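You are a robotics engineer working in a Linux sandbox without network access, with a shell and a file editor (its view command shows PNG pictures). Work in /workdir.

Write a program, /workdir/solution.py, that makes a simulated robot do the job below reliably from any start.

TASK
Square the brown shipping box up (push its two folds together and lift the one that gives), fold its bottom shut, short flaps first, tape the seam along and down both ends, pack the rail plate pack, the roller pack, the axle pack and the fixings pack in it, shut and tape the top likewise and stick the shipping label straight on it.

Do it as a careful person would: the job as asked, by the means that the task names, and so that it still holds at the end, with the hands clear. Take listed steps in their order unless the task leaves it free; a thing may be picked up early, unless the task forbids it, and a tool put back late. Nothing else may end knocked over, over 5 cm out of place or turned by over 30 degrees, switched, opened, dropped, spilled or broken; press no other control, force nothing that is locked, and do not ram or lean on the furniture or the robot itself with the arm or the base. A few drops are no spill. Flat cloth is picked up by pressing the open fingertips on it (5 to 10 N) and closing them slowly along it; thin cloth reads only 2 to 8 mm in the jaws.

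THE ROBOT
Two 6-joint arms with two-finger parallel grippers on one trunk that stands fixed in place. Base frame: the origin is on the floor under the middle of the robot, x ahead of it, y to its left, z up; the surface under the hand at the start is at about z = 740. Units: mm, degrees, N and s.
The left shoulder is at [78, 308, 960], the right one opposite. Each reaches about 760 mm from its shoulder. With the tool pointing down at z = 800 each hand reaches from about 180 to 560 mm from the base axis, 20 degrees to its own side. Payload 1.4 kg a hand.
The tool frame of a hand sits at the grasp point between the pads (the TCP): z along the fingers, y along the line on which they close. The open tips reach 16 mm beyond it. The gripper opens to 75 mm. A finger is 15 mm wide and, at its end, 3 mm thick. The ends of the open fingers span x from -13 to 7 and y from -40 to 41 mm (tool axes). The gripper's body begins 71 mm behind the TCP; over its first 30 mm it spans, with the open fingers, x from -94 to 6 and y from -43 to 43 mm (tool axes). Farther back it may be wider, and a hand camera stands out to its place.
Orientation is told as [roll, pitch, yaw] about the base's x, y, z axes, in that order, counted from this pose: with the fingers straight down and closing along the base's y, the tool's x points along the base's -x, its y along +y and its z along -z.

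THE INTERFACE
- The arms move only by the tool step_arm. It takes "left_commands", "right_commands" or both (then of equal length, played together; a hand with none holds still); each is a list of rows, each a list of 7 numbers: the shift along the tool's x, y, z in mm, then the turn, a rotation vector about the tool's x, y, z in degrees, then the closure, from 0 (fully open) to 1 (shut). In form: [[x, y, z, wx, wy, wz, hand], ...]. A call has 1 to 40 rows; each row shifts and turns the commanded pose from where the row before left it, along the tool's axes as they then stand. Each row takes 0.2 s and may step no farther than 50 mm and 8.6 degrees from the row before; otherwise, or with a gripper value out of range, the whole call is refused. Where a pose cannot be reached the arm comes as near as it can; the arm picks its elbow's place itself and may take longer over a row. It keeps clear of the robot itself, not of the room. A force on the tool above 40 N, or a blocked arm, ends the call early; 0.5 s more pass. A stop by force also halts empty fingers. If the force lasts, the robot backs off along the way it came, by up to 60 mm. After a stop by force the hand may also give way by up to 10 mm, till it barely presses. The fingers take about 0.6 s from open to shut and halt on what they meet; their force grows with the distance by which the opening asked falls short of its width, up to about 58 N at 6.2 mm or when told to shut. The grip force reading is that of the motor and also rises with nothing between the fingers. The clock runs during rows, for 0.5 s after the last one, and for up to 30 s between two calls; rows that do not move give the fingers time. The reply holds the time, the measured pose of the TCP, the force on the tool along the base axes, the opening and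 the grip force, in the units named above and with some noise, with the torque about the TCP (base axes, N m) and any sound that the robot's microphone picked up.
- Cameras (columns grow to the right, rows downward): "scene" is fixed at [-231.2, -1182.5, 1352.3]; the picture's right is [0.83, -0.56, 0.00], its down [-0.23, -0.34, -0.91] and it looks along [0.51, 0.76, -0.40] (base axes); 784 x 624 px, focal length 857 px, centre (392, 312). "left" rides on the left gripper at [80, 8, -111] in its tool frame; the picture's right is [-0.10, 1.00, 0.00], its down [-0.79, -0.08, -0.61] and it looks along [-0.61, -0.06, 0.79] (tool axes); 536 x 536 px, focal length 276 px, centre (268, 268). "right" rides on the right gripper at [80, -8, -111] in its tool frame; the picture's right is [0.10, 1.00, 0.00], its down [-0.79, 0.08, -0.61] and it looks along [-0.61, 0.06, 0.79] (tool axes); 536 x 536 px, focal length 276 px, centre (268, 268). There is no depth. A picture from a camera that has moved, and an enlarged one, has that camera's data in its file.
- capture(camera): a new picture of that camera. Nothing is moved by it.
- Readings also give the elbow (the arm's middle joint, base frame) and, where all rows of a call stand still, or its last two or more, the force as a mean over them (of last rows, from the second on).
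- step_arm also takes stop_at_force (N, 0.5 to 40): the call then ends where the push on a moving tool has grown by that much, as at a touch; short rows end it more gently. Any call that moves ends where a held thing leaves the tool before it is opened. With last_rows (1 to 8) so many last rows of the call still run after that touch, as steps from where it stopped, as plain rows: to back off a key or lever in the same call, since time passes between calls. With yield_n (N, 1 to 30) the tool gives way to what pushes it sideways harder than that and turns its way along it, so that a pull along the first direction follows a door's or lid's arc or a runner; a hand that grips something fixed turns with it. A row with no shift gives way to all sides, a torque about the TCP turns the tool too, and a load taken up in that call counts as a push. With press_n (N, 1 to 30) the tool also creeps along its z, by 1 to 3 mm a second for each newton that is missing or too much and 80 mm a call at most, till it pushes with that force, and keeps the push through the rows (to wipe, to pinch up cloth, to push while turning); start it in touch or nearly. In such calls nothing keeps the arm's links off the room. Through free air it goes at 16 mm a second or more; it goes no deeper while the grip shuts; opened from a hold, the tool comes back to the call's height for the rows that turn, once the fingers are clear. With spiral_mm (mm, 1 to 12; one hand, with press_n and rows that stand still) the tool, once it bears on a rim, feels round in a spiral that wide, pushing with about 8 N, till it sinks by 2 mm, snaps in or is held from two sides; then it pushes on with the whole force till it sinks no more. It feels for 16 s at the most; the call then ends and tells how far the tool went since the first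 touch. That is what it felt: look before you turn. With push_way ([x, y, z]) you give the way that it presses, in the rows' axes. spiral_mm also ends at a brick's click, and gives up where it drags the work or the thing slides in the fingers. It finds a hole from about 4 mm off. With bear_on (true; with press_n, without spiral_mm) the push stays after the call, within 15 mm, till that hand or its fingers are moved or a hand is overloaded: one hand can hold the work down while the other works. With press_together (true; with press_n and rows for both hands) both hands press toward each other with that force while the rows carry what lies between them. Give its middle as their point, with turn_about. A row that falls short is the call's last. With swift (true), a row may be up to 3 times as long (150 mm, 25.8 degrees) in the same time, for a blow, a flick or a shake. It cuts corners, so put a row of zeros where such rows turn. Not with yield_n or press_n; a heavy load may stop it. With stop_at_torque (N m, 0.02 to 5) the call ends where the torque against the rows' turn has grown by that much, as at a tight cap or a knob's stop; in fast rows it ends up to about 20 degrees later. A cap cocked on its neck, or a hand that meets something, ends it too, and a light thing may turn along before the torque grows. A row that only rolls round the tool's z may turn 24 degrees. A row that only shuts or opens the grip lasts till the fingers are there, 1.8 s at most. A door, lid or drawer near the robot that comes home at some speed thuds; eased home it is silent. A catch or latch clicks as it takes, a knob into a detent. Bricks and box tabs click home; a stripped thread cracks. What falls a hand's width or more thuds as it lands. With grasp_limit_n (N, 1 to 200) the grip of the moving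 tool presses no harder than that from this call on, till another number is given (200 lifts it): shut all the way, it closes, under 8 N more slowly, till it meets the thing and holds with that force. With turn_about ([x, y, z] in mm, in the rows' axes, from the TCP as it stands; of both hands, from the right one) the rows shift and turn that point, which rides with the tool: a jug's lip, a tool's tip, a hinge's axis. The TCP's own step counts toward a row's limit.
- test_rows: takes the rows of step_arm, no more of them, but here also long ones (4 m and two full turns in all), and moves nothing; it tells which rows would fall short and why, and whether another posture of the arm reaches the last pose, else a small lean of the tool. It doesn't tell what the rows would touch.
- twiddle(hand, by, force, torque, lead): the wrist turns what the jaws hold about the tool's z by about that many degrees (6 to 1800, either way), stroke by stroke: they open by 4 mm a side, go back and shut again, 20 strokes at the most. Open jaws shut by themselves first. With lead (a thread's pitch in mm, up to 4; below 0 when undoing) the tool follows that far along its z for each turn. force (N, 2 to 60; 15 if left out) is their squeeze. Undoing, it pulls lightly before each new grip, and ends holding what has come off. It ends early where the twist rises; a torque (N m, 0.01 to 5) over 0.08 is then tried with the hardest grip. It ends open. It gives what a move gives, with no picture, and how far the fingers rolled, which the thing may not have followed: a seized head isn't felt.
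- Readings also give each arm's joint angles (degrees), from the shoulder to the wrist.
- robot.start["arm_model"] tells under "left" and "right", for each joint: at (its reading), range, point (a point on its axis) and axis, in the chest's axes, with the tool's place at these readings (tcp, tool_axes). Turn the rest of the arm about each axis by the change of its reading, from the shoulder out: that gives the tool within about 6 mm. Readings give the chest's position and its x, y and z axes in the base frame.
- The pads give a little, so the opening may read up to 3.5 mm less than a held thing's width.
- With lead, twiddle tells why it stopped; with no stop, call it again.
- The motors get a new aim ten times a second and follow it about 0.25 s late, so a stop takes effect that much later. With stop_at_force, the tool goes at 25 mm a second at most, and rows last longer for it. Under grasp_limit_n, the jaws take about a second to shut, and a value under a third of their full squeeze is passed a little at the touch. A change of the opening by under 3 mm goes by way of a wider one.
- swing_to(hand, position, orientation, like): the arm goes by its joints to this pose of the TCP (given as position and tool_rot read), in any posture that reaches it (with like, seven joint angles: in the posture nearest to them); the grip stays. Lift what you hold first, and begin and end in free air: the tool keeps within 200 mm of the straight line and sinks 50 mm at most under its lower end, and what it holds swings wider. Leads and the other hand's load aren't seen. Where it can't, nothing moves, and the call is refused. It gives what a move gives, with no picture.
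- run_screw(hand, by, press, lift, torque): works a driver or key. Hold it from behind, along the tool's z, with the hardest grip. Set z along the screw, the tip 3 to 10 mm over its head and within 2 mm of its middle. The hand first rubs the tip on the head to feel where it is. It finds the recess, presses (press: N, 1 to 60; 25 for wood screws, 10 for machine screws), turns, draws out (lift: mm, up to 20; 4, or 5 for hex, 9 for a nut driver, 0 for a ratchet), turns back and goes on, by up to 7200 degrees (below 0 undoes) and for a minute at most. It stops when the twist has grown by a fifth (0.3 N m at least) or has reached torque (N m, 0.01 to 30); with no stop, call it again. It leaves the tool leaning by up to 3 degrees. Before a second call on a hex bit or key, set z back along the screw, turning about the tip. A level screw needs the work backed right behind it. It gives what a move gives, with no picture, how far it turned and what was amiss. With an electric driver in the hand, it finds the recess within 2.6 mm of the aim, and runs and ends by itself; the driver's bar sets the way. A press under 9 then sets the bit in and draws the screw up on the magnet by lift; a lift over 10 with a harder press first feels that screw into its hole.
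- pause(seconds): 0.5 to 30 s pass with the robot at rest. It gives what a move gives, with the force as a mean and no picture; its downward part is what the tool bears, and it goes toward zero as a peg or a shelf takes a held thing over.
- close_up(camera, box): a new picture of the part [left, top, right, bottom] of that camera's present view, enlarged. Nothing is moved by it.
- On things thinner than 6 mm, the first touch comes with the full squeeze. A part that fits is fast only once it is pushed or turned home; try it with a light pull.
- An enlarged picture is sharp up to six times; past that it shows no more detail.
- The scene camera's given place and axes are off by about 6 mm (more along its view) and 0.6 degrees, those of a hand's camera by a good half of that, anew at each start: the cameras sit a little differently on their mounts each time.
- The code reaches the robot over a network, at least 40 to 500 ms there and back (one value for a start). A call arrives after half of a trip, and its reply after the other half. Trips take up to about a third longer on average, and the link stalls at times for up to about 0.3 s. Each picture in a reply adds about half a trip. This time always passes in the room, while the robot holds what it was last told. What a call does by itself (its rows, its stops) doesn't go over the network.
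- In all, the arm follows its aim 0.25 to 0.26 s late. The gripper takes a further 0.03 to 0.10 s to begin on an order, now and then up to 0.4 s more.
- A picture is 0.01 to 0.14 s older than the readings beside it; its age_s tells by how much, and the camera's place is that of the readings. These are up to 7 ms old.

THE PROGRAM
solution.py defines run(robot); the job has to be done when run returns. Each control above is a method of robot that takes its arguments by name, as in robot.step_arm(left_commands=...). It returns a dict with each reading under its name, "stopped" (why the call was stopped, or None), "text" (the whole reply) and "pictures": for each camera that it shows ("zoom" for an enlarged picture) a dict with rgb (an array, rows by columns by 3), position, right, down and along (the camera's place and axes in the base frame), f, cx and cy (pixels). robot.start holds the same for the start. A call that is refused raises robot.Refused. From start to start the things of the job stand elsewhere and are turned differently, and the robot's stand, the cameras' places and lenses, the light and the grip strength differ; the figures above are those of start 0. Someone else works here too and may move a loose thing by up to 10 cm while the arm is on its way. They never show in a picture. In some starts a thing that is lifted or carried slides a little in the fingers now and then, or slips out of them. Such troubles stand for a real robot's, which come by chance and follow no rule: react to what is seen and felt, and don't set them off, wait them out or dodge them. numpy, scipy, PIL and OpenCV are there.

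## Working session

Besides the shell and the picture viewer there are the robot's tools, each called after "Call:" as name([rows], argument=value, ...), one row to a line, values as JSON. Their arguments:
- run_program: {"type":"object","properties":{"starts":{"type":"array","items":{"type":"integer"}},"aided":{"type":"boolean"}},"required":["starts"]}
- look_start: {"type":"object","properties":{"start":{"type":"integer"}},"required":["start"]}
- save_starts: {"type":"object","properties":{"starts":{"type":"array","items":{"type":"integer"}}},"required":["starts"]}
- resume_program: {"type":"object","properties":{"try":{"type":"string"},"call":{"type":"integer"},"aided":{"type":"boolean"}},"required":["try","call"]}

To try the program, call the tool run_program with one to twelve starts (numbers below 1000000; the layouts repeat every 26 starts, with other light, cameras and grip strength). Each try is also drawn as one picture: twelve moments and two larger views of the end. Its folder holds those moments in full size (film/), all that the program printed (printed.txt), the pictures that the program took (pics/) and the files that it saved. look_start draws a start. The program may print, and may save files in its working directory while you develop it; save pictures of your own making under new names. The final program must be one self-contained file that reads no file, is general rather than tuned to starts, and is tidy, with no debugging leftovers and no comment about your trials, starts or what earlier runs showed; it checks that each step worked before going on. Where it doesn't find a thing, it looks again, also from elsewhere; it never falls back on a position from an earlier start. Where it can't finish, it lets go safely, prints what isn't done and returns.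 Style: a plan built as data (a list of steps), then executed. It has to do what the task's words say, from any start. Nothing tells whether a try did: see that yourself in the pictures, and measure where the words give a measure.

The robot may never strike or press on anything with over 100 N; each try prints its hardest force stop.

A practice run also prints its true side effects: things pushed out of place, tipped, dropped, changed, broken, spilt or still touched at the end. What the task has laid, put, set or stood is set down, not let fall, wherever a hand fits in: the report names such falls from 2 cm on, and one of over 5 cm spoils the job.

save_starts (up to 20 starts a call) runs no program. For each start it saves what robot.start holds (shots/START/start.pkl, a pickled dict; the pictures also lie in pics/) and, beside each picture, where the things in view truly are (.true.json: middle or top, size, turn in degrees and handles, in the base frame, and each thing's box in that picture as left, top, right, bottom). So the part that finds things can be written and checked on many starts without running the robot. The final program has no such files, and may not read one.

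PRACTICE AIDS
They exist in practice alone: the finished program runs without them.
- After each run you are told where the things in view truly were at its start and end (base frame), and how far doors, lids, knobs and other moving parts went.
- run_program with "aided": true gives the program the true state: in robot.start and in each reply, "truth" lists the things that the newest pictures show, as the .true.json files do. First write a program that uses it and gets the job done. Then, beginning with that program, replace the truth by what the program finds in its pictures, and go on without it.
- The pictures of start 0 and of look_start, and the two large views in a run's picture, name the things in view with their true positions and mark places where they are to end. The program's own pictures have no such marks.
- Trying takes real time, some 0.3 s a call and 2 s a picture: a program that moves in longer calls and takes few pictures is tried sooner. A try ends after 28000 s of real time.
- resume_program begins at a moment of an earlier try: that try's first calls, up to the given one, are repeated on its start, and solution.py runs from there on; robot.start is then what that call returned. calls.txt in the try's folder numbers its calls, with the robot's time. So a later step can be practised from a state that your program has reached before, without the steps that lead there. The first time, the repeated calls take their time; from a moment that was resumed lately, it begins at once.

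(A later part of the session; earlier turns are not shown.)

```bash
cd /workdir && cat src/k_square.py src/l_carry.py src/m_flaps.py
```

```text
# ---------------------------------------------------------------- squaring the box up

TIP_CORNERS = np.array([(x, y, 0) for x in (-7, 7) for y in (-3, 3)], float)
WEDGE = vec(-45, 0, -23)  # the hollow of the fingers' sloping edge
UPRIGHT, OVERBENT = 97, 135


def touching(point, normal, axes):
    """The pose in which the shut fingertips touch a surface at a point."""
    return tip_at(point + normal * np.max(TIP_CORNERS @ axes.T @ -normal), axes)


def rising_fold(angle):
    """Where the right fold is, in the flat box's frame, when the short walls stand at an angle."""
    return vec(HALF_LENGTH + 2 * HALF_WIDTH * cos(angle) + CARD * sin(angle), 0, CARD + (2 * HALF_WIDTH + 2) * sin(angle))


def tube_blocks(flat, angle):
    half = HALF_DEPTH + FLAP
    blocks = [block(flat @ pose((u, 0, CARD), turn(EY, -angle)), (0, -half, -CARD), (2 * HALF_WIDTH, half, CARD))
              for u in (-HALF_LENGTH, HALF_LENGTH)]
    return blocks + [block(flat @ pose(rising_fold(angle)), (-2 * END_WALL, -half, -CARD), (0, half, 0))]


def backing_pose(flat, angle, away, up, lean_y, roll):
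    """The left fingertips stand on the table behind the left fold, and lean back as the wall rises."""
    axes = pointing(ramp(angle, (25, 70), (30, 45)), lean_y, roll)
    return flat @ touching(vec(FLAT_ENDS[0] - 5 - away, 0, up), EZ, axes)


def lifting_pose(flat, angle, hook, away, up, lean_x, lean_y, late_x, late_y):
    """The right fingers carry the fold on their flat side (hook 0), roll round (1) and take it in their hollow (2).

    Also tells with which of their points they touch it."""
    rolled, depth = min(hook, 1), ramp(angle, (20, 60), (CARD, 24))
    axes = pointing(lean_x + rolled * (late_x - lean_x), lean_y + rolled * (late_y - lean_y), 90 * rolled)
    beside = vec(-1 - 28 * sin(90 * rolled), (2 + 0.3 * depth) * cos(90 * rolled), TIP[2] - depth)
    contact = beside + (hook - rolled) * (WEDGE - beside)
    return flat @ tip_at(rising_fold(angle) + (away, 0, up + (1 - rolled) * 7 * abs(sin(lean_y))), axes, contact), contact


def shove_needed(scene):
    """How far to the right the box must go so that it clears the feeder when it leans over."""
    feeder = moved_balls(scene.feeder, np.array([(x, y, z, 12) for x in np.linspace(-55, 55, 6) for y in np.linspace(-50, 80, 7)
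                                                 for z in (30, 65)]))
    for shove in range(0, 121, 15):
        if all(clearances(feeder, tube_blocks(scene.flat @ pose(shove * EX), angle)).min() > 15 for angle in (UPRIGHT, 115, OVERBENT)):
            break
    return shove


def plan_squaring(job):
    left, right = job.rig.arms
    blocks, flat = job.scene.blocks(), job.scene.flat
    shoved = flat @ pose(shove_needed(job.scene) * EX)
    backs = [(frame, angle, away, blocks + tube_blocks(frame, angle)) for frame, angle, away in ((flat, UPRIGHT, 0), (flat, 0, 15), (shoved, UPRIGHT, 0))]
    lifts = [(frame, angle, hook, away, blocks + tube_blocks(frame, angle)) for frame, angle, hook, away in
             ((flat, 0, 0, 20), (flat, 55, 0, 0), (flat, UPRIGHT, 0, 0), (flat, UPRIGHT, 2, 0), (shoved, OVERBENT, 2, 0), (shoved, 85, 2, 15))]
    backing = choose(left, lambda *lean: [(backing_pose(*case[:3], 0, *lean), case[3]) for case in backs], [(-10, 10, 35), (-8, 0, 8)])
    lifting = choose(right, lambda *lean: [(lifting_pose(*case[:4], 0, *lean)[0], case[4]) for case in lifts],
                     [(-4, 0, 4), (-10, 12, 35), (-22, 0, 15), (-15, 0, 15)])
    return backing, lifting, shoved


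def square_box(job):
    """Pushes the two folds together, lifts the right one, and holds the walls past square until their creases have set."""
    rig, scene = job.rig, job.scene
    left, right = rig.arms
    back_lean, lift_lean, shoved = plan_squaring(job)

    def backing(angle, away=0, up=0):
        return backing_pose(scene.flat, angle, away, up, *back_lean)

    def lifting(angle, hook=0, push=0, down=0, away=0, up=0):
        tool, contact = lifting_pose(scene.flat, angle, hook, away, up, *lift_lean)
        return right.pressing(tool, -push * scene.flat[:3, 0] - down * EZ, contact)

    def squeeze(*stages):
        rig.move({left: [left.pressing(backing(angle), 0.8 * push * scene.flat[:3, 0] - ramp(push, (3, 12), (3, 8)) * EZ)
                         for angle, _, push, _ in stages], right: [lifting(*stage) for stage in stages]}, speed=80, spin=40, rest=1)

    blocks = scene.blocks() + tube_blocks(scene.flat, 0)
    rig.travel(left, backing(0, 15, 50), blocks, 0)
    rig.travel(right, lifting(0, away=20, up=50), blocks, 0)
    rig.move({left: [backing(0, 12, 4), backing(0, 0, 2)], right: [lifting(0, away=18), lifting(0, away=6, up=-1)]}, speed=60)
    squeeze((0, 0, 0, 1), (0, 0, 12, 1.5), (8, 0, 16, 0), (8, 0, 20, 0))
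    squeeze(*[(angle, 0, ramp(angle, (8, 15, 30, 50, 70), (20, 16, 10, 6.5, 4.5)), 0) for angle in (*range(10, 95, 5), UPRIGHT)])
    squeeze(*[(UPRIGHT, hook, 4, 0) for hook in (0.25, 0.5, 0.75, 1)])
    right.opening = 55
    squeeze((UPRIGHT, 1, 4, 0), (UPRIGHT, 2, 4, 2))
    if gap(scene.flat, shoved)[0]:
        rig.move({left: left.pressing(backing(UPRIGHT, 2, 10), 4 * shoved[:3, 0])})
        scene.flat = shoved
        rig.move({left: left.pressing(backing(UPRIGHT, 2, 10), 5 * shoved[:3, 0]), right: lifting(UPRIGHT, 2, 4, 2)}, speed=60)
    rig.move({right: lifting(UPRIGHT + 3, 2, 3, 7)}, rest=1)
    rig.move({left: [backing(UPRIGHT, 2, 5), backing(UPRIGHT, 25, 25), backing(UPRIGHT, 130, 130)]})
    rig.move({right: [lifting(angle, 2, ramp(angle, (100, OVERBENT), (3, 1.5)), 6.5) for angle in range(100, OVERBENT + 1, 5)]}, speed=60, rest=1)
    rig.wait(20)
    rig.move({right: [lifting(angle, 2) for angle in range(OVERBENT, 84, -5)] + [lifting(85, 2, away=15)]}, speed=80)
    scene.box, scene.flat = Box(scene.flat), None


# ---------------------------------------------------------------- carrying and turning the box
# The box hangs between the shut left fingertips, a pivot, and the open right ones, which turn it.

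CLAMP_FORCE, CLAMP_POINT, TUMBLE_HEIGHT = 8.0, vec(6, 0, 16), 190.0


def pivot_pose(axle, away, lean_x, lean_y, roll):
    return axle @ touching(-(END_WALL + away) * EX, -EX, pointing(lean_x, lean_y, roll))


def fork_pose(axle, away, cone, sweep):
    across = vec(0, cos(sweep), -sin(sweep))
    along, side = across * sin(cone) - EX * cos(cone), -across * cos(cone) - EX * sin(cone)
    return axle @ tip_at((END_WALL + away) * EX, np.column_stack([side, np.cross(along, side), along]), CLAMP_POINT)


def plan_carry(job, goal, tumble):
    """The stages of a move of the box, as frames on its axle with its turn; the hands' poses for them; the room left."""
    left, right = job.rig.arms
    box, blocks = job.scene.box, job.scene.blocks("box")
    after, angle = box.moved(goal, tumble), 90.0 * tumble
    first, last = (box.height, after.height) if tumble else [max(box.height, 72.0)] * 2
    lifted = TUMBLE_HEIGHT if tumble else first + (4 if job.scene.packed else 22)
    stages = [(shifted(blend(box.frame, goal, share), lifted * EZ), share * angle) for share in np.linspace(0, 1, 7)]
    stages = [(shifted(box.frame, first * EZ), 0.0), *stages, (shifted(goal, last * EZ), angle)]
    checks = [(stages[i], away, blocks + state.blocks()) for i, state in ((0, box), (-1, after)) for away in (0, 40)]
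    checks += [(stages[i], 0, blocks) for i in (1, 4, 7)]

    def fork_cases(cone, sweep):
        for (axle, turned), away, near in checks:
            tool = fork_pose(axle, away, cone, sweep + turned)
            yield tool, near
            if near is blocks:
                yield right.pressing(tool, -CLAMP_FORCE * axle[:3, 0]), []

    pivot, left_room = best_posture(left, lambda *lean: [(pivot_pose(axle, away, *lean), near) for (axle, _), away, near in checks],
                                    [(38, 50, 62), (-25, 15, 45), (-50, 0, 50)], tries=40)
    (cone, sweep), right_room = best_posture(right, fork_cases, [(22, 32, 48 if tumble else 82), (-15, 60 - 40 * tumble, 110)], 75, tries=40)

    def hands(stage, away=0.0, force=0.0):
        axle, turned = stage
        return {left: left.pressing(pivot_pose(axle, away, *pivot), force * axle[:3, 0]),
                right: right.pressing(fork_pose(axle, away, cone, sweep + turned), -force * axle[:3, 0], CLAMP_POINT)}

    return stages, hands, min(left_room, right_room)


def together(moments):
    """Turns a list of poses by arm into lists of poses by arm."""
    return {arm: [moment[arm] for moment in moments] for arm in moments[0]}


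def carry_box(job, goal, tumble=False):
    rig, scene = job.rig, job.scene
    stages, hands, room = plan_carry(job, goal, tumble)
    if room < -6:
        raise Trouble("the arms have no room to move the box")
    for arm, tool in hands(stages[0], 40).items():
        rig.travel(arm, tool, scene.blocks(), 75 * (arm is rig.right))
    rig.move(together([hands(stages[0]), hands(stages[0], 0, CLAMP_FORCE)]), speed=60, rest=1)
    rig.move(together([hands(stage, 0, CLAMP_FORCE) for stage in stages[1:-1]]), speed=90, spin=22)
    axle, turned = stages[-1]
    rig.move(hands((shifted(axle, -2 * EZ), turned), 0, CLAMP_FORCE), speed=60, rest=1)
    rig.move(together([hands(stages[-1]), hands(stages[-1], 40)]), speed=60)
    scene.box = scene.box.moved(goal, tumble)


# ---------------------------------------------------------------- folding the flaps

FINGER_EDGES = [(vec(x, 3 * side, 16), vec(slope_x, slope_y * side, -1))
                for x, slope_x, slope_y in ((7, 0, 0.32), (-8, -0.6, 0.2)) for side in (1, -1)]
SHORT_REST, LONG_REST = 90.0, 53.0  # where creased flaps spring back to


def divider(box, at=0.0, above=0.0):
    """An imagined wall across the top of the box that keeps two hands apart."""
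    return block(box.frame, (at - 3, -200, box.top + above), (at + 3, 200, box.top + 200))


def short_flap_pose(box, arm, angle, away, early, late, lean_y, roll, aside):
    flap = box.flap(arm.side, angle)
    axes = box.frame[:3, :3] @ pointing(-arm.outward * ramp(angle, (0, 120), (early, late)), lean_y, roll * arm.outward)
    return touching(apply(flap, (CARD + away, aside, ramp(angle, (0, 60, 140), (58, 62, 70)))), flap[:3, 0], axes)


def fold_short_flaps(job):
    """Bends both short flaps deep into the box, against each other, so that they come to rest level."""
    rig, box = job.rig, job.scene.box
    blocks, postures = job.scene.blocks("box") + [divider(box)], {}
    for arm in rig.arms:
        checks = [(angle, away, blocks + box.blocks(**{arm.side: angle})) for angle, away in ((140, 0), (90, 0), (0, 0), (0, 35))]
        postures[arm] = choose(arm, lambda *posture: [(short_flap_pose(box, arm, angle, away, *posture), near) for angle, away, near in checks],
                               [(30, 40, 55), (18, 26, 36), (-8, 5, 20), (45, 85, 100), (-25, 0, 25)])
        rig.travel(arm, short_flap_pose(box, arm, 0, 35, *postures[arm]), job.scene.blocks(), 0)

    def bend(stages):
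        rig.move({arm: [arm.pressing(short_flap_pose(box, arm, angle, away, *postures[arm]), -force * box.flap(arm.side, angle)[:3, 0])
                        for angle, away, force in stages] for arm in rig.arms}, rest=1)

    bend([(angle, 0, ramp(angle, (0, 40, 90, 110), (0, 2.4, 2.4, 3.5))) for angle in range(0, 141, 10)])
    bend([(140, 0, 6)])
    rig.wait(12)
    bend([(120, 0, 0), (100, 0, 0), (80, 0, 0), (60, 0, 0), (40, 40, 0)])
    box.upper.update(left=SHORT_REST, right=SHORT_REST)


def long_flap_pose(box, arm, name, angle, away, along, *posture, depth=20.0):
    """The pose in which the side of the fingers bears on a long flap's edge, and the way in which they push it."""
    early, late = np.reshape(posture, (2, 3))
    lean_x, lean_y, roll = early + ramp(angle, (15, 90), (0, 1)) * (late - early * (1, 1, 0))
    axes = box.frame[:3, :3] @ pointing(-arm.outward * lean_x, lean_y, roll)
    wall, flap = box.flap(name, 0)[:3, :3], box.flap(name, angle)
    slope = max(angle, *(heading((wall.T @ axes @ way)[::-2] * (1, -1)) for _, way in FINGER_EDGES))
    normal = wall @ vec(cos(slope), 0, sin(slope))
    corner = min((corner for corner, _ in FINGER_EDGES), key=lambda corner: normal @ axes @ corner)
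    edge = apply(flap, (CARD, 0, FLAP)) + along * box.frame[:3, 0]
    return tip_at(edge + wall @ vec(sin(slope), 0, -cos(slope)) * depth + away * normal, axes, corner), -normal


def plan_long_flap(job, arm, name, along, *others):
    box, blocks = job.scene.box, job.scene.blocks("box")
    checks = [(angle, away, depth, blocks + box.blocks(**{name: angle}) + [divider(box, -60 * arm.outward, 90)] * (angle > 80))
              for angle, away, depth in ((0, 0, 20), (90, 0, 20), (0, 25, 20), (15, 0, 36), (50, 0, 20))]

    def cases(*posture):
        for angle, away, depth, near in checks:
            tool, push = long_flap_pose(box, arm, name, angle, away, along, *posture, depth=depth)
            too_steep = max(0.0, -push[2] - sin(32)) if angle == 0 else 0.0
            yield shifted(tool, -EZ * (200 * too_steep + 20 * (too_steep > 0))), near, *others

    posture = choose(arm, cases, [(-10, 25, 60), (-30, 10, 50), (-120, 0, 120), (0, 30, 55), (-10, 15, 45), (-50, 0, 50)], tries=250)
    return lambda angle, away=0: long_flap_pose(box, arm, name, angle, away, along, *posture)


def push_long_flap(job, arm, name, way, brace):
    """Folds a long flap with no more force than it takes; brace gives the other hand's pose for the force to be met."""
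    rig, box = job.rig, job.scene.box
    other, force, angle = rig.other(arm), 3.5, 0.0
    rig.move({arm: way(0)[0], other: brace(np.zeros(3))}, speed=70, rest=1)
    frame, anchor = box.frame, rig.tip(other)
    for _ in range(24):
        push = way(min(angle + 6, 90))[1] * force
        rig.move({arm: arm.pressing(way(min(angle + 12, 92))[0], push), other: brace(-level(push))}, speed=70, rest=1)
        box.frame = shifted(frame, frame[:3, 1] * (frame[:3, 1] @ (rig.tip(other) - anchor)))
        out, _, up = apply(inverse(box.flap(name, 0)), rig.tip(arm))
        before, angle = angle, heading((up, -out)) + heading((math.hypot(out, up), 7))
        force = min(16.0, max(2.5, force + ramp(angle - before, (2, 10, 14, 22), (1.8, 0, 0, -1.8))))
        if angle > 86:
            box.upper[name] = 90.0
            return
    raise Trouble("the %s flap does not fold" % name)


def fold_long_flaps(job):
    """The left hand folds the far flap while the right backs the box, then holds it down while the right folds the near one."""
    rig, scene, box = job.rig, job.scene, job.scene.box
    left, right = rig.arms
    blocks = scene.blocks()
    far = plan_long_flap(job, left, "far", -20)
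    swept = np.vstack([left.shape(far(angle)[0], 0)[0] for angle in (0, 50, 90)])
    wall = box.flap("near", 0)

    def backing(away, *lean):
        return touching(apply(wall, (CARD + away, -20, -14)), wall[:3, 0], box.frame[:3, :3] @ pointing(*lean))

    lean = choose(right, lambda *lean: [(backing(away, *lean), blocks, swept) for away in (0, 30)], [(-50, -15, 10), (40, 52, 65), (-90, 0, 90)])
    box.upper["far"] = 90.0
    near = plan_long_flap(job, right, "near", 15, left.shape(far(90)[0], 0)[0])
    box.upper["far"] = 0.0
    rig.travel(right, backing(30, *lean), blocks, 0)
    rig.travel(left, far(0, 25)[0], blocks, 0)
    push_long_flap(job, left, "far", far, lambda force: right.pressing(backing(0, *lean), force))
    down = far(90)[0]
    rig.move({left: left.pressing(down, -18 * EZ), right: [backing(25, *lean), near(0, 20)[0]]})
    push_long_flap(job, right, "near", near, lambda force: left.pressing(down, 0.8 * force - 18 * EZ))
    ways = {left: far, right: near}
    rig.move({arm: arm.pressing(way(90)[0], -9 * EZ) for arm, way in ways.items()})
    rig.wait(15)
    rig.move({arm: [way(70)[0], way(50)[0], way(45, 30)[0]] for arm, way in ways.items()})
    box.upper.update(far=LONG_REST, near=LONG_REST)
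```

```bash
cd /workdir && cat src/n_tape.py src/o_packs.py dev/lib2.py dev/exp.sh dev/show.sh dev/off.py tmp/t.py
```

```text
# ---------------------------------------------------------------- taping
# Upright, the gun can be worked only with the hand's camera toward its nose; so that the hand can take it that way round,
# it is first turned on the table with the other grip.

TURNING_GRIP = pose((-200, 36, 0), tool_axes((sin(25), 0, -cos(25)), EY))
WORKING_GRIP = pose((-190, 36, 0), tool_axes((sin(10), 0, -cos(10)), -EY))
ROLLER, TAPE_LEG = 12.0, 52.0


def gun_load(grip):
    return Load(4.5, apply(inverse(grip), (-115, 45, 0)), moved_balls(inverse(grip), GUN_BALLS))


def turn_gun(job, goal):
    rig, scene, right = job.rig, job.scene, job.rig.right
    rig.travel(right, scene.gun @ TURNING_GRIP @ pose(-70 * EZ), scene.blocks(), 70)
    rig.move({right: scene.gun @ TURNING_GRIP}, rest=1)
    rig.grip(right, 200)
    rig.move({right: goal @ TURNING_GRIP}, rest=2)
    rig.jaws(right, 70)
    rig.move({right: goal @ TURNING_GRIP @ pose(-80 * EZ)})
    scene.gun = goal


def ready_gun(job):
    job.scene.gun_home = job.scene.gun
    turn_gun(job, flat_pose(425, -535, TABLE + GUN_HEIGHT, 40) @ pose(-WORKING_GRIP[:3, 3]))


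def take_gun(job):
    rig, scene, right = job.rig, job.scene, job.rig.right
    tool = scene.gun @ WORKING_GRIP
    rig.travel(right, tool @ pose(-90 * EZ), scene.blocks(), 70)
    rig.move({right: tool}, rest=1)
    rig.grip(right, 200)
    right.load = gun_load(WORKING_GRIP)
    rig.move({right: shifted(tool, 110 * EZ)}, rest=1)


def lay_gun_down(job):
    rig, scene, right = job.rig, job.scene, job.rig.right
    tool = scene.gun @ WORKING_GRIP
    rig.travel(right, shifted(tool, 90 * EZ), scene.blocks("gun"))
    rig.move({right: tool}, speed=60, rest=1)
    right.load = Load()
    rig.move({right: tool}, rest=1)
    rig.jaws(right, 70)
    rig.move({right: tool @ pose(-90 * EZ)})


class Stroke:
    """Leads the gun's roller along the seam's plane and keeps it straight."""

    def __init__(self, job, grip):
        self.rig, self.box, self.grip, self.trim = job.rig, job.scene.box, grip, np.zeros(4)

    def tool(self, along, height, tilt):
        nose, blade = -EZ * cos(tilt) - EX * sin(tilt), EX * cos(tilt) - EZ * sin(tilt)
        axes = from_rotvec(self.trim[1:]) @ np.column_stack([nose, blade, np.cross(nose, blade)])
        return self.box.frame @ pose((along, self.trim[0], height), axes) @ self.grip

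    def roll(self, *stages, also=()):
        """Each stage is a place along the box, a height, a tilt, and the force along the box and upward; tells where the roller is."""
        right, path = self.rig.right, []
        for along, height, tilt, push, lift in stages:
            path.append(right.pressing(self.tool(along, height, tilt), self.box.frame[:3, :3] @ (push, 0, lift), inverse(self.grip)[:3, 3]))
        self.rig.move({right: path, **dict(also)}, speed=50, spin=20, rest=1)
        asked, got = (inverse(self.box.frame) @ tool @ inverse(self.grip) for tool in (self.tool(*stages[-1][:3]), self.rig.at(right)))
        askew = to_rotvec(from_rotvec(-self.trim[1:]) @ asked[:3, :3] @ got[:3, :3].T)
        self.trim = np.clip(self.trim * (0.6, 0.85, 0.85, 0.85) + 0.6 * vec(-got[1, 3], *askew), -10, 10)
        return got[:3, 3]


def hold_seam(job):
    """The open left fingers press both long flaps down."""
    rig, box, left = job.rig, job.scene.box, job.rig.left

    def over(height):
        return box.frame @ tip_at((-60, 0, box.top + height), pointing(28, 0, -90))

    rig.travel(left, over(75), job.scene.blocks("gun"), 70)
    trim = rig.settle(left, over(75))
    rig.move({left: trim @ over(42)})
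    left.opening = 44
    rig.move({left: left.pressing(trim @ over(0), -15 * EZ)}, rest=2)


def tape_seam(job):
    """Rolls the tape up the right end wall, along the seam and down the left end wall, and cuts it there."""
    rig, scene, box = job.rig, job.scene, job.scene.box
    left, right = rig.arms
    stroke = Stroke(job, WORKING_GRIP)
    wall, top, low = END_WALL + ROLLER, box.top + ROLLER, box.top - TAPE_LEG

    def tilt(along):
        return ramp(-along, (-130, -15, 125), (10, 5, -54))

    def pinning(height, along, across, *lean):
        return box.frame @ touching(vec(along, across, box.top + height), EZ, pointing(*lean))

    leaving = [(-wall, low, -54), (-wall - 50, low, -40), (-wall - 50, top + 25, -40)]
    rest = [(along, top, tilt(along)) for along in (25, -20, -70, -120)] + leaving
    swept = np.vstack([right.shape(stroke.tool(*stage))[0] for stage in rest])
    blocks = scene.blocks("box", "gun") + box.blocks(far=90, near=90)
    pin = choose(left, lambda *pin: [(pinning(height, *pin), blocks, swept) for height in (0, 25)],
                 [(-90, -40, 40), (50, 68, 76), (0, 30, 50), (-48, -30, 0), (-120, -30, 120)], tries=200)
    hold_seam(job)
    rig.travel(right, stroke.tool(wall + 45, low + 10, 10), blocks)
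    stroke.roll((wall + 15, low, 10, 0, 0))
    stroke.roll((wall + 10, low, 10, 0, 0))
    stroke.roll((wall, low, 10, -5, 0))
    felt = stroke.roll((wall, top - 40, 10, -5, 0))[0]
    for height in (-17, *range(-5, 40, 6)):
        if stroke.roll((wall, top + height, 10, -5, 0))[0] < felt - 6:
            break
    else:
        raise Trouble("the roller does not climb the box's edge")
    if stroke.roll((108, top, 10, 0, 0), (108, top, 10, 0, -7))[2] < top - 8:
        raise Trouble("the roller has missed the top of the box")
    for along in (85, 55, 25):
        stroke.roll((along, top, tilt(along), 0, -7))
    box.upper.update(far=90.0, near=90.0)
    rig.move({left: [rig.at(left), shifted(rig.at(left), 30 * EZ)]})
    rig.travel(left, pinning(25, *pin), blocks, 0)
    rig.move({left: [pinning(0, *pin), left.pressing(pinning(0, *pin), -12 * EZ)]}, speed=70)
    for along in (-10, -45, -80, -110, -128):
        stroke.roll((along, top, tilt(along), 0, -7))
    for along in (-140, -148, -156, -164):
        if stroke.roll((along, top - 8, -54, 0, -3))[2] < top - 9:
            break
    else:
        raise Trouble("the roller does not get over the box's far end")
    stroke.roll((-wall, top - 22, -54, 0, 0))
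    bracing = {left: left.pressing(pinning(0, *pin), -16 * EZ - 2.5 * box.frame[:3, 0])}
    for height in (top - 22, top - 44, low - 3):
        stroke.roll((-wall, height, -54, 4.5, 0), also=bracing)
    rig.move({right: [stroke.tool(*stage) for stage in leaving], left: left.pressing(pinning(0, *pin), -12 * EZ)})
    rig.move({left: [pinning(0, *pin), pinning(25, *pin)]})


# ---------------------------------------------------------------- the packs
# They go into the middle of the box in two stacks, where they leave the short flaps room to be bent.

STACKS = {"rail plate": (27, None), "roller": (-27, None), "axle": (-27, "roller"), "fixings": (27, "rail plate")}


def pack_grip(name, flip, tilt, shift=0.0):
    """The tool's pose, in a pack's frame, when it holds the pack across its width."""
    return pose(rot=turn(EZ, 180 * flip)) @ tip_at((shift, 0, 8 - PACKS[name][2] / 2), turn(EY, -tilt) @ TOOL_DOWN)


def put_in_box(job, name):
    rig, scene, box, left = job.rig, job.scene, job.scene.box, job.rig.left
    across, under = STACKS[name]
    size = PACKS[name]
    place = box.frame @ pose((-2, across, 2 * CARD + size[2] / 2 + (PACKS[under][2] if under else 0)))
    rise = box.top + FLAP + 25 - (place[2, 3] - TABLE - size[2] / 2)
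    blocks = scene.blocks(name)

    def lowering(share, tilt, shift, lean, lean_x, lean_y):
        high = ramp(share, (0.3, 1), (0, 1))
        axes = from_rotvec((lean + high * (lean_y - lean), high * lean_x, 0))
        return place @ pose((0, -across * ramp(share, (0.2, 0.6), (0, 0.6)), share * rise), axes) @ pack_grip(name, 0, tilt, shift)

    posture = choose(left, lambda *posture: [(lowering(share, *posture), blocks) for share in (0, 1, 0.3, 0.65)],
                     [(0, 10, 18), (-5, 5, 20), (-10, 0, 10), (-25, 0, 10), (-10, 0, 25)], size[1] + 12)
    grips = [scene.packs[name] @ pack_grip(name, flip, *posture[:2]) for flip in (0, 1)]
    tool = max(grips, key=lambda tool: posture_room(left, [(tool, blocks), (shifted(tool, 60 * EZ), blocks)], 70))
    rig.travel(left, shifted(tool, 60 * EZ), scene.blocks(), 70)
    rig.move({left: tool}, rest=1)
    rig.grip(left, 30)
    grip = pack_grip(name, 0, *posture[:2])
    held = inverse(tool) @ rig.at(left)
    slip = pose(grip[:3, :3].T @ (EX * (grip[:3, :3] @ held[:3, 3])))
    del scene.packs[name]
    left.load = Load(1.2, (0, 0, 0), moved_balls(inverse(grip), np.array([(x * (size[0] - 40) / 2, 0, 0, 26) for x in (-1, 0, 1)])))
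    rig.move({left: shifted(tool, 60 * EZ)}, rest=1)
    rig.travel(left, lowering(1, *posture), blocks)
    rig.move({left: [lowering(share, *posture) @ slip for share in (0.8, 0.6, 0.3, 0.06)]}, rest=1)
    trim = rig.settle(left, lowering(0.06, *posture) @ slip)
    rig.move({left: trim @ lowering(-0.01, *posture) @ slip}, speed=60, rest=1)
    left.load = Load()
    rig.move({left: trim @ lowering(0, *posture) @ slip})
    rig.jaws(left, size[1] + 10)
    rig.move({left: [lowering(share, *posture) for share in (0.15, 0.3, 0.6, 0.8, 1)]})
    scene.packed[name] = place


# ---- dev harness
import pickle, time, builtins, sys, base64, zlib
from types import SimpleNamespace as NS
np.set_printoptions(precision=1, suppress=True, linewidth=170)
MOCK='mock' in sys.argv[0] if sys.argv else False
def log(*a):
    with open('log.txt','a') as f: builtins.print(*a,file=f)
I=lambda v: ','.join('%d' % round(x) for x in v)
def things(t):
    if isinstance(t, dict): t = t.get('things', t)
    return {x['name'].replace('brown shipping box ', ''): x for x in t or []}
TRUE={}
def note_truth(r):
    t=things(r.get('truth'))
    if t: TRUE.update(t); TRUE['fresh']=set(t)
def true_state():
    t=TRUE; g=lambda k: '%d'%t[k]['now'] if 'now' in t.get(k,()) else '?'
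    w=g('left wall') if g('left wall')!='?' else g('right wall')
    fl=lambda e: '/'.join(g('%s %s flap'%(k,e)) for k in ('left','right','back','front'))
    m=true_middle()
    return 'W%s b%s t%s '%(w,fl('bottom'),fl('top'))+(I([*m[0],m[1]]) if m else '')
def true_middle():
    t=TRUE; fr=t.get('fresh',())
    for a,b in (('left wall','right wall'),('brown shipping box','back wall'),('inside',None)):
        if a in fr and b in fr:
            yaw=t['brown shipping box']['yaw'] if 'brown shipping box' in fr else heading(np.subtract(t['right wall']['centre'],t['left wall']['centre']))
            return (np.add(t[a]['centre'],t[b]['centre'])/2,wrap(yaw+80,180)-80)
def snap(job,cam,box=None,tag=''):
    g=job.rig; r = g.robot.capture(camera=cam) if box is None else g.robot.close_up(camera=cam, box=[int(v) for v in box])
    d = dict(next(iter(r['pictures'].values()))); snap.n=getattr(snap,'n',0)+1; note_truth(r)
    d['truth'] = r.get('truth'); d['read'] = {k: v for k, v in g.reply.items() if k not in ('pictures', 'text', 'truth')}; d['cam'] = cam; d['tag'] = tag
    pickle.dump(d, open(f'snap{snap.n:03d}.pkl', 'wb')); return d
def zoom(job, point, size, cam='scene', tag=''):
    g=job.rig
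    if cam!='scene' or not hasattr(zoom,'sc'):
        p=next(iter(g.robot.capture(camera=cam)['pictures'].values()))
        if cam=='scene': zoom.sc=p
    else: p=zoom.sc
    H,W=p['rgb'].shape[:2]; c = np.array([p['right'], p['down'], p['along']]) @ (np.asarray(point) - p['position'])
    u, v = c[:2] / c[2] * p['f'] + [p['cx'], p['cy']]; h = size / 2 / c[2] * p['f']; w = h * W / H
    return snap(job,cam, [max(0,u - w), max(0,v - h), min(W,u + w), min(H,v + h)], tag)
CAL2={'left':vec(-1.02,0.56,0.16,1.48,2.05,1.00,12.88,0.03,4.05,0.36,-1.12,-0.00,0.18,-0.61,-6.71,-0.37,-0.28,-0.11),'right':vec(-0.51,-0.40,0.18,-7.46,0.53,1.04,-23.76,-0.66,4.20,0.08,-0.36,-0.00,-2.26,-0.47,2.15,0.12,-0.24,-0.02),}
T0=time.time(); VERBOSE=[True]; JOB=[None]; HOOKS=[]
def plain(o):
    if isinstance(o,np.ndarray): return ('np',o.tolist())
    if isinstance(o,(Box,Scene,Load)): return (type(o).__name__,plain(o.__dict__))
    if isinstance(o,dict): return {k:plain(v) for k,v in o.items()}
    if isinstance(o,(list,tuple)): return [plain(v) for v in o]
    return o.item() if isinstance(o,np.generic) else o
def unplain(o):
    if isinstance(o,tuple):
        if o[0]=='np': return np.array(o[1])
        x=object.__new__(globals()[o[0]]); x.__dict__.update(unplain(o[1])); return x
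    if isinstance(o,dict): return {k:unplain(v) for k,v in o.items()}
    return [unplain(v) for v in o] if isinstance(o,list) else o
def save_state(job):
    g=job.rig
    with open('rigstate.txt','a') as f: builtins.print(repr((g.reply['time'],plain([[g.command[A],g.aim[A],g.squeeze[A],A.opening,A.load,A.errors] for A in g.arms]),plain(job.scene))),file=f)
def restore(job,st):
    g=job.rig; job.scene.__dict__.update(unplain(st[2]).__dict__)
    for A,(c,a,s,o,l,e) in zip(g.arms,unplain(st[1])):
        g.command[A],g.aim[A],g.squeeze[A],A.opening,A.load=c,a,s,o,l; A.set_errors(e); l.balls=l.balls.reshape(-1,4)
        if MOCK: g.robot.T[A.side]=g.command[A]
    if MOCK: g.reply=g.robot.report()
_move=Rig.move
def _logged(g,paths,*a,**k):
    f=sys._getframe(1); tag=f.f_code.co_name[:9]
    try: _move(g,paths,*a,**k)
    finally:
        note_truth(g.reply); job=JOB[0]
        if job:
            save_state(job)
            if VERBOSE[0] and tag not in ('travel',) and not MOCK:
                s=job.scene; F=s.box.frame if s.box is not None else s.flat if s.flat is not None else np.eye(4)
                snd=[l for l in g.reply['text'].splitlines() if 'sound' in l.lower() or 'heard' in l.lower()]
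                full=true_state().split(); st=' '.join(w for w in full if w not in getattr(_logged,'st',())); same=not st; _logged.st=full
                log('%.0f(%.0f)'%(g.reply['time'],time.time()-T0),tag,*['%s %s F%s'%(A.side[0].upper(),I(apply(inverse(F),g.tip(A) if A.load.weight<4.4 else (g.at(A)@inverse(WORKING_GRIP))[:3,3])),I(F[:3,:3].T@g.force(A))) for A in paths],'' if same else '| '+st,*snd)
            for h in HOOKS: h(job,tag)
Rig.move=_logged
_best=best_posture
def best_posture(arm,*a,**k):
    p,r=_best(arm,*a,**k)
    if VERBOSE[0]: log('  best',arm.side,round(r),I(p))
    return p,r
def true_box(job):
    if MOCK: return
    note_truth(job.rig.robot.capture(camera='scene')); m=true_middle(); job.scene.box.frame=flat_pose(*m[0][:2],740,m[1]); save_state(job)
def start_job(robot,st=None):
    g=Rig(robot); job=JOB[0]=NS(rig=g,scene=Scene()); note_truth(robot.start)
    if st: restore(job,st); return job
    for a in g.arms: a.set_errors(CAL2[a.side]); g.take_over(a)
    s=job.scene; s.edge=270; s.flat=flat_pose(428,-150,740,-75); s.feeder=flat_pose(655,160,740,-70); s.gun=flat_pose(512,-561,769,-10)@pose((139,-52,0))
    s.packs={k:flat_pose(*TRUE[k+' pack']['centre'],TRUE[k+' pack']['yaw']) for k in PACKS}
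    return job
def park(job,A): job.rig.travel(A,pose((330,-330*A.outward-60,980),turn(EY,-20)@TOOL_DOWN),job.scene.blocks())
def shift_pack(job,name,x,y,yaw):
    g=job.rig; A=g.left; P=job.scene.packs[name]; D=lambda P,z: pose((*P[:2,3],z),turn(EZ,wrap(heading(P[:3,0]),180))@TOOL_DOWN); Q=flat_pose(x,y,P[2,3],yaw)
    g.travel(A,D(P,830),job.scene.blocks(),75); g.move({A:D(P,763)}); g.grip(A,15); g.move({A:D(P,830)},rest=2); g.move({A:[D(Q,830),D(Q,764)]}); g.jaws(A,75); g.move({A:D(Q,840)}); job.scene.packs[name]=Q

def view_pose(job,A,point,normal,dist=300):
    g=job.rig; B=g.other(A); others=B.shape(g.at(B))[0]; bl=job.scene.blocks()
    MT=pose((80,-8*A.outward,-111),np.column_stack([(.1*A.outward,1,0),(-.79,.08*A.outward,-.61),(-.61,.06*A.outward,.79)]))
    rng=np.random.default_rng(1); top=(-1e9,None)
    for i in range(1500):
        d=unit(normal+rng.normal(0,.5,3)); c=point+d*dist*rng.uniform(.8,1.5)
        R=tool_axes(-d,rng.normal(size=3))@turn(EX,-rng.uniform(18,30))@turn(EY,rng.uniform(-22,22)); T=pose(c,R)@np.linalg.inv(MT); u,_,v=np.linalg.svd(T[:3,:3]); T[:3,:3]=u@v
        sc=min(30,posture_room(A,[(T,bl,others)],A.opening))+25*(d@normal)
        if sc>top[0]: top=(sc,T)
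    return top[1]
def peek(job,A,point,normal,size):
    job.rig.travel(A,view_pose(job,A,point,unit(normal)),job.scene.blocks()); zoom(job,point,size,A.side)
#!/bin/bash
# usage: dev/exp.sh [TRY CALL] < experiment code   (defines ST when resuming)
cd /workdir; cat > dev/cur_exp.py; ( cat src/[a-y]_*.py dev/lib2.py; [ -n "$1" ] && dev/st.sh $1 $2; cat dev/cur_exp.py ) > solution.py; python3 dev/mock.py
#!/bin/bash
# usage: dev/show.sh COLS W  : log of the last run + montage of its pictures in tmp/m1.png
cd /workdir; d=$(ls -d runs/* | tail -1); echo $d; grep -A12 Traceback $d/printed.txt; cat $d/log.txt | sed 's/[A-Z][bt]=0 //g; s/\.0\b//g; s/  */ /g; s/\[ /[/g' | cut -c1-${3:-150}
python3 - $d ${1:-3} ${2:-400} <<'PY'
import sys,glob,pickle; sys.path.insert(0,'/workdir/dev')
from montage import montage
ps=[pickle.load(open(f,'rb')) for f in sorted(glob.glob(sys.argv[1]+'/snap*.pkl'))]
if ps: montage([p['rgb'][...,::-1].copy() for p in ps],'/workdir/tmp/m1.png',int(sys.argv[2]),int(sys.argv[3]),['%d %s'%(i+1,p['tag']) for i,p in enumerate(ps)])
PY
exec(open('/workdir/dev/scan.py').read())
from montage import montage
def load_survey(path):
    D,TR,st=pickle.load(open(path,'rb'))
    robot=NS(start=st,pause=lambda **k:D[0]['before']); g=Rig(robot); eyes=Eyes(g); views=[]
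    for d in D:
        g.reply={**d['before'],**d['reply']}; A={'left':g.left,'right':g.right}.get(d['cam'])
        views.append((A,g.read(A) if A else None,eyes.picture(d['data'],A)))
    return g,eyes,views,TR,D
def draw(p,colour,solids,reach=4,blocks=(),lone=True):
    im=np.clip(p.rgb[...,::-1],0,255).astype(np.uint8).copy()
    o=Outline(p,colour,solids,reach,blocks,lone)
    for s in solids:
        uv,d=p.project(s)
        if d.min()>20: cv2.polylines(im,[cv2.convexHull(np.int32(uv*16))],True,(255,255,0),1,cv2.LINE_AA,4)
    for e in o.edges[:len(o.scale)]: cv2.circle(im,(int(round(e[0])),int(round(e[1]))),1,(0,0,255),-1)
    return im
exec(open('/workdir/dev/off.py').read())
R={}
for n in (4,12,15,16,23):
    g,eyes,views,TR,D=load_survey(f'runs/056_start{n}/survey.pkl'); t=time.time()
    b=TR['brown shipping box']; tr=vec(*b['centre'][:2],b['yaw'])
    print([round(norm((r@pose((80.3,-8.1*A.outward,-110.5)))[:3,3]-d['data']['position']),1) for (A,r,p),d in zip(views,D) if A])
    c=place_of(spot_flat([v[2] for v in views])); t1=time.time()-t
    F,borne=calibrate(eyes,views); print(n,c-tr,place_of(F)-tr,round(borne,2),round(t1,1),round(time.time()-t,1))
    print('  ',g.left.errors[:15],'\n  ',g.right.errors[:15])
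    s=''
    for A,_,p in views:
        o=Outline(p,'card',flat_shape(place_of(F)),4,(),False); s+=' %d/%d:%.1f'%(len(o.scale),o.expected,np.median(abs(o.misfit(flat_shape(place_of(F))))))
    print(s); R[n]=(g,eyes,views,TR,F)
    if n==23: montage([draw(p,'card',flat_shape(place_of(F)),lone=False) for _,_,p in views[1:16]],'tmp/m1.png',5,380)
```

```bash
cd /workdir && cat dev/scan.py dev/mock.py dev/truth.py dev/st.sh dev/cur_exp.py; python3 tmp/t.py
```

```text
import sys,glob,time; sys.path.insert(0,'/workdir/dev')
exec(''.join(open(f).read() for f in sorted(glob.glob('/workdir/src/*.py'))))
from truth import *
np.set_printoptions(precision=1,suppress=True,linewidth=170)
from types import SimpleNamespace as NS
def fake():
    l,r=Arm('left'),Arm('right'); return NS(rig=NS(arms=(l,r),left=l,right=r),scene=Scene())
def layout(n):
    j=fake(); t=truth(n); s=j.scene; s.edge=EDGE[n%26]
    if 'brown shipping box' in t: b=t['brown shipping box']; s.flat=flat_pose(*b['centre'][:2],740,b['yaw'])
    else: b=t['brown shipping box inside']; s.flat=flat_pose(*b['top'][:2],740,b['yaw'])@pose((0,45,0))
    b=t['shipping label']; s.feeder=flat_pose(*b['centre'][:2],740,b['yaw'])
    s.packs={k:flat_pose(*t[k+' pack']['centre'],t[k+' pack']['yaw']) for k in PACKS}
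    return j
import sys, pickle, json, os
sys.path.insert(0,'/workdir')
import solution as S, numpy as np
from scipy.spatial.transform import Rotation
_p=S.Arm.pressing
def pressing(a,tool,*x,**k):
    T=_p(a,tool,*x,**k); v=a.shape(T)[1]
    if v<0: pressing.bad.append((a.side,round(v),a.joints(T).round()))
    return tool
pressing.bad=[]; S.Arm.pressing=pressing; S.Arm.against_load=lambda a,t,g:t
_b=S.best_posture
def bp(*a,**k):
    S.Arm.pressing=_p
    try: return _b(*a,**k)
    finally: S.Arm.pressing=pressing
S.best_posture=bp
class Mock:
    class Refused(Exception): pass
    def __init__(s,n):
        s.start=pickle.load(open(f'/workdir/shots/{n}/start.pkl','rb'))
        th={}
        for c in ('scene','left','right'):
            for t in json.load(open(f'/workdir/shots/{n}/pics/000_{c}.true.json'))['things']: th[t['name']]=t
        s.start['truth']=list(th.values()); s.r=dict(s.start); s.n=0
        s.r['text']=''; s.r['stopped']=None; s.T={}; s.A={k:S.Arm(k) for k in S.SIDES}
        for k in S.SIDES:
            r,p,y=s.r[k+'_tool_rot']; s.T[k]=S.pose(s.r[k+'_position'],S.turn(S.EZ,y)@S.turn(S.EY,p)@S.turn(S.EX,r)@S.TOOL_DOWN)
    def step_arm(s,left_commands=None,right_commands=None,**kw):
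        s.n+=1; worst={}
        for i in range(len(left_commands or right_commands)):
            for k,rows in (('left',left_commands),('right',right_commands)):
                if rows: r=rows[i]; s.T[k]=s.T[k]@S.pose(r[:3],S.from_rotvec(r[3:6])); s.r[k+'_width']=75*(1-r[6])
            sh={k:s.A[k].shape(s.T[k],s.r[k+'_width']) for k in S.SIDES}
            for k,v in (('left',sh['left'][1]),('right',sh['right'][1]),('arms',S.between(sh['left'][0],sh['right'][0]))):
                if v<min(0,worst.get(k,(9,))[0]): worst[k]=(round(v),i,s.A[k].joints(s.T[k]).round() if k in s.A else '')
        if worst or pressing.bad: S.log('!! call',s.n,sys._getframe(3).f_code.co_name,worst,sorted(pressing.bad,key=lambda b:b[1])[:1]); pressing.bad.clear()
        return s.report()
    def report(s):
        for k in S.SIDES:
            s.r[k+'_position']=list(s.T[k][:3,3]); s.r[k+'_tool_rot']=list(Rotation.from_matrix(s.T[k][:3,:3]@S.TOOL_DOWN).as_euler('xyz',degrees=True))
        return dict(s.r)
    def pause(s,**k): return dict(s.r)
    def capture(s,camera,**k): return dict(s.r,pictures={camera:s.start['pictures'][camera]})
    close_up=capture
os.makedirs('/tmp/mock',exist_ok=True); os.chdir('/tmp/mock'); open('log.txt','w').close(); open('rigstate.txt','w').close()
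import warnings; warnings.simplefilter('ignore')
try: S.run(Mock(int(os.environ.get('S',2))))
except Exception:
    import traceback; print(''.join(l for l in traceback.format_exc().splitlines(True) if '^^' not in l)[-400:])
finally: print(''.join(l for l in open('log.txt') if '!!' in l or 'best' in l) or 'reach ok')
import json, pickle, numpy as np
EDGE=[246,255,270,208,185,215,323,223,196,262,204,350,200,300,312,370,273,330,177,300,280,300,246,170,262,204]
def truth(n):
    th={}
    for c in ('scene','left','right'):
        for t in json.load(open(f'/workdir/shots/{n}/pics/000_{c}.true.json'))['things']: th[t['name']]=t
    return th
def start(n): return pickle.load(open(f'/workdir/shots/{n}/start.pkl','rb'))
#!/bin/bash
# usage: dev/st.sh TRY CALL -> prints "ST=(...)" the rig state at that call (for restore(g,ST))
python3 - $1 $2 <<'P'
import sys
d='/workdir/runs/'+sys.argv[1]; t=[float(l.split()[1]) for l in open(d+'/calls.txt') if l.split()[0]==sys.argv[2]][0]
print('ST='+[l for l in open(d+'/rigstate.txt') if eval(l)[0]<=t+.11][-1])
P
def run(robot):
    g=Rig(robot); eyes=Eyes(g); left,right=g.arms; D=[]; TR={}
    bl=STAND_BLOCKS+[block(np.eye(4),(130,-1500,0),(1500,1500,830)),block(np.eye(4),(615,-1500,0),(1500,1500,1020)),block(np.eye(4),(-500,560,0),(1500,1500,2000))]
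    cap=robot.capture
    def shot(A):
        r=cap(camera=A.side if A else 'scene'); TR.update(things(r.get('truth')))
        D.append(dict(cam=A.side if A else 'scene',data=next(iter(r['pictures'].values())),before={k:v for k,v in g.reply.items() if k not in('pictures','truth')},reply={k:v for k,v in r.items() if k not in('pictures','truth')}))
    for A in g.arms: g.travel(A,A.tool(vec(*RESTING[A.side])),bl,75)
    shot(None)
    for A in g.arms:
        shot(A)
        for q in SURVEY[A.side]:
            g.travel(A,A.tool(vec(*q)),bl,75,speed=245); shot(A)
        shot(None); g.travel(A,A.tool(vec(*RESTING[A.side])),bl,75)
    pickle.dump((D,TR,robot.start),open('survey.pkl','wb')); log(time.time(),time.time()-T0)
[0.6, 0.6, 0.9, 0.5, 0.6, 1.1, 0.7, 0.8, 0.4, 0.7, 0.9, 0.8, 0.5, 0.3]
4 [-6.  1.  0.] [-8.3  3.4 -0.2] 0.93 1.0 4.7
   [-0.5 -0.5 -0.2  1.8  0.6  3.4  1.   0.6 -4.   0.4 -0.9 -0.  -0.4 -1.1  1.8] 
   [ 0.1  0.5 -1.4  2.3  1.2 -1.3  1.1  2.6 -4.4 -0.  -0.8  0.   0.   2.7 -1.7]
 215/215:0.3 53/53:1.4 118/118:0.3 154/155:0.4 96/96:0.9 71/72:1.2 114/125:0.6 200/201:0.8 215/215:0.3 78/78:1.2 130/131:1.8 88/92:0.7 121/122:0.8 137/137:0.7 0/0:nan 128/134:0.8 114/119:0.3
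[0.9, 0.8, 1.0, 0.7, 1.2, 1.2, 1.0, 0.5, 0.4, 0.8, 0.8, 0.4, 0.5, 0.6]
12 [-16.   2.  -2.] [-10.4   5.9   0.6] 0.95 0.9 4.5
   [-0.3 -0.8  0.3  1.4  2.7 -1.7 -6.2 -3.6  1.6  0.6 -1.  -0.   1.4  0.  -0.5] 
   [  0.7   0.7  -0.9  -1.9  -1.1  -2.9 -15.9   5.   -1.    0.6  -0.9   0.   -1.    0.5  -1.6]
 78/79:0.4 24/24:1.5 187/189:0.4 107/108:0.9 167/167:0.9 128/128:1.9 166/169:0.7 162/163:0.7 87/88:0.5 166/166:0.7 155/157:1.7 174/177:0.7 82/86:0.5 174/174:0.6 132/134:0.5 181/181:0.5 53/55:0.6
[0.4, 0.7, 0.5, 0.5, 0.6, 0.4, 0.6, 0.4, 0.6, 0.5, 0.6, 0.4, 0.4, 0.4]
15 [-14.  10.   2.] [-0.   2.8  0.2] 0.91 0.9 4.6
   [ 0.2  0.3 -1.1 -0.1  0.1  1.8 -0.9 -2.5 -0.3  0.2 -1.   0.  -1.7  0.7  2.2] 
   [-0.3 -0.5 -0.3 -3.4  1.5 -2.6 -9.4  2.   0.  -0.1 -0.4 -0.  -2.7  5.7 -4.1]
 178/189:0.6 113/114:1.6 134/137:0.7 102/106:0.9 157/159:1.3 115/130:0.3 166/166:0.4 127/127:1.1 178/189:0.6 90/90:1.2 120/120:1.0 112/116:1.4 190/194:0.6 181/181:0.8 180/181:0.7 140/143:0.3 178/189:0.7
[0.4, 0.5, 0.9, 1.0, 1.2, 0.9, 1.0, 0.4, 0.4, 0.8, 0.8, 0.4, 0.6, 0.1]
16 [-16.  -5.   2.] [-5.4  2.   0.4] 0.94 0.9 4.8
   [ 0.1 -0.1  0.1  4.   0.8  0.2  8.8 -2.9  1.9  0.6 -1.2  0.   0.9 -2.6 -0.5] 
   [ 0.2  0.6 -0.9 -0.5  0.1 -1.4 -4.8  0.8 -0.9  0.2 -0.8  0.   1.5  3.1 -4.6]
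 195/197:0.4 47/47:0.9 187/192:0.4 116/120:0.6 154/158:0.8 116/120:1.5 135/135:0.4 187/191:0.7 195/197:0.4 121/121:0.8 163/166:0.8 144/145:0.7 162/162:0.5 173/173:0.8 119/120:0.6 182/182:0.6 196/197:0.4
[0.8, 1.9, 1.0, 1.5, 1.2, 1.2, 1.0, 0.9, 0.4, 0.8, 1.2, 0.7, 0.5, 0.4]
23 [-7.  7.  1.] [ 0.9 -0.8  0.5] 0.94 0.9 4.5
   [ 0.2 -0.9 -0.4 -0.1 -0.6 -2.4  0.3 -2.2  3.5  1.4 -1.2  0.   1.3 -3.5  7.7] 
   [-0.1  0.8 -0.4 -0.1 -0.8 -3.   4.4  2.7 -4.8  0.4 -1.4 -0.  -0.1  2.5  0.1]
 186/192:0.5 15/15:1.1 143/143:0.5 119/123:0.8 113/113:0.9 95/121:1.1 148/170:0.6 172/175:0.6 186/192:0.5 109/109:1.0 126/136:0.7 112/113:0.7 90/90:0.5 177/177:0.4 107/108:0.4 171/172:0.4 186/192:0.5
numpy/_core/fromnumeric.py:3860: RuntimeWarning: Mean of empty slice.
  return _methods._mean(a, axis=axis, dtype=dtype,
numpy/_core/_methods.py:144: RuntimeWarning: invalid value encountered in scalar divide
  ret = ret.dtype.type(ret / rcount)
```

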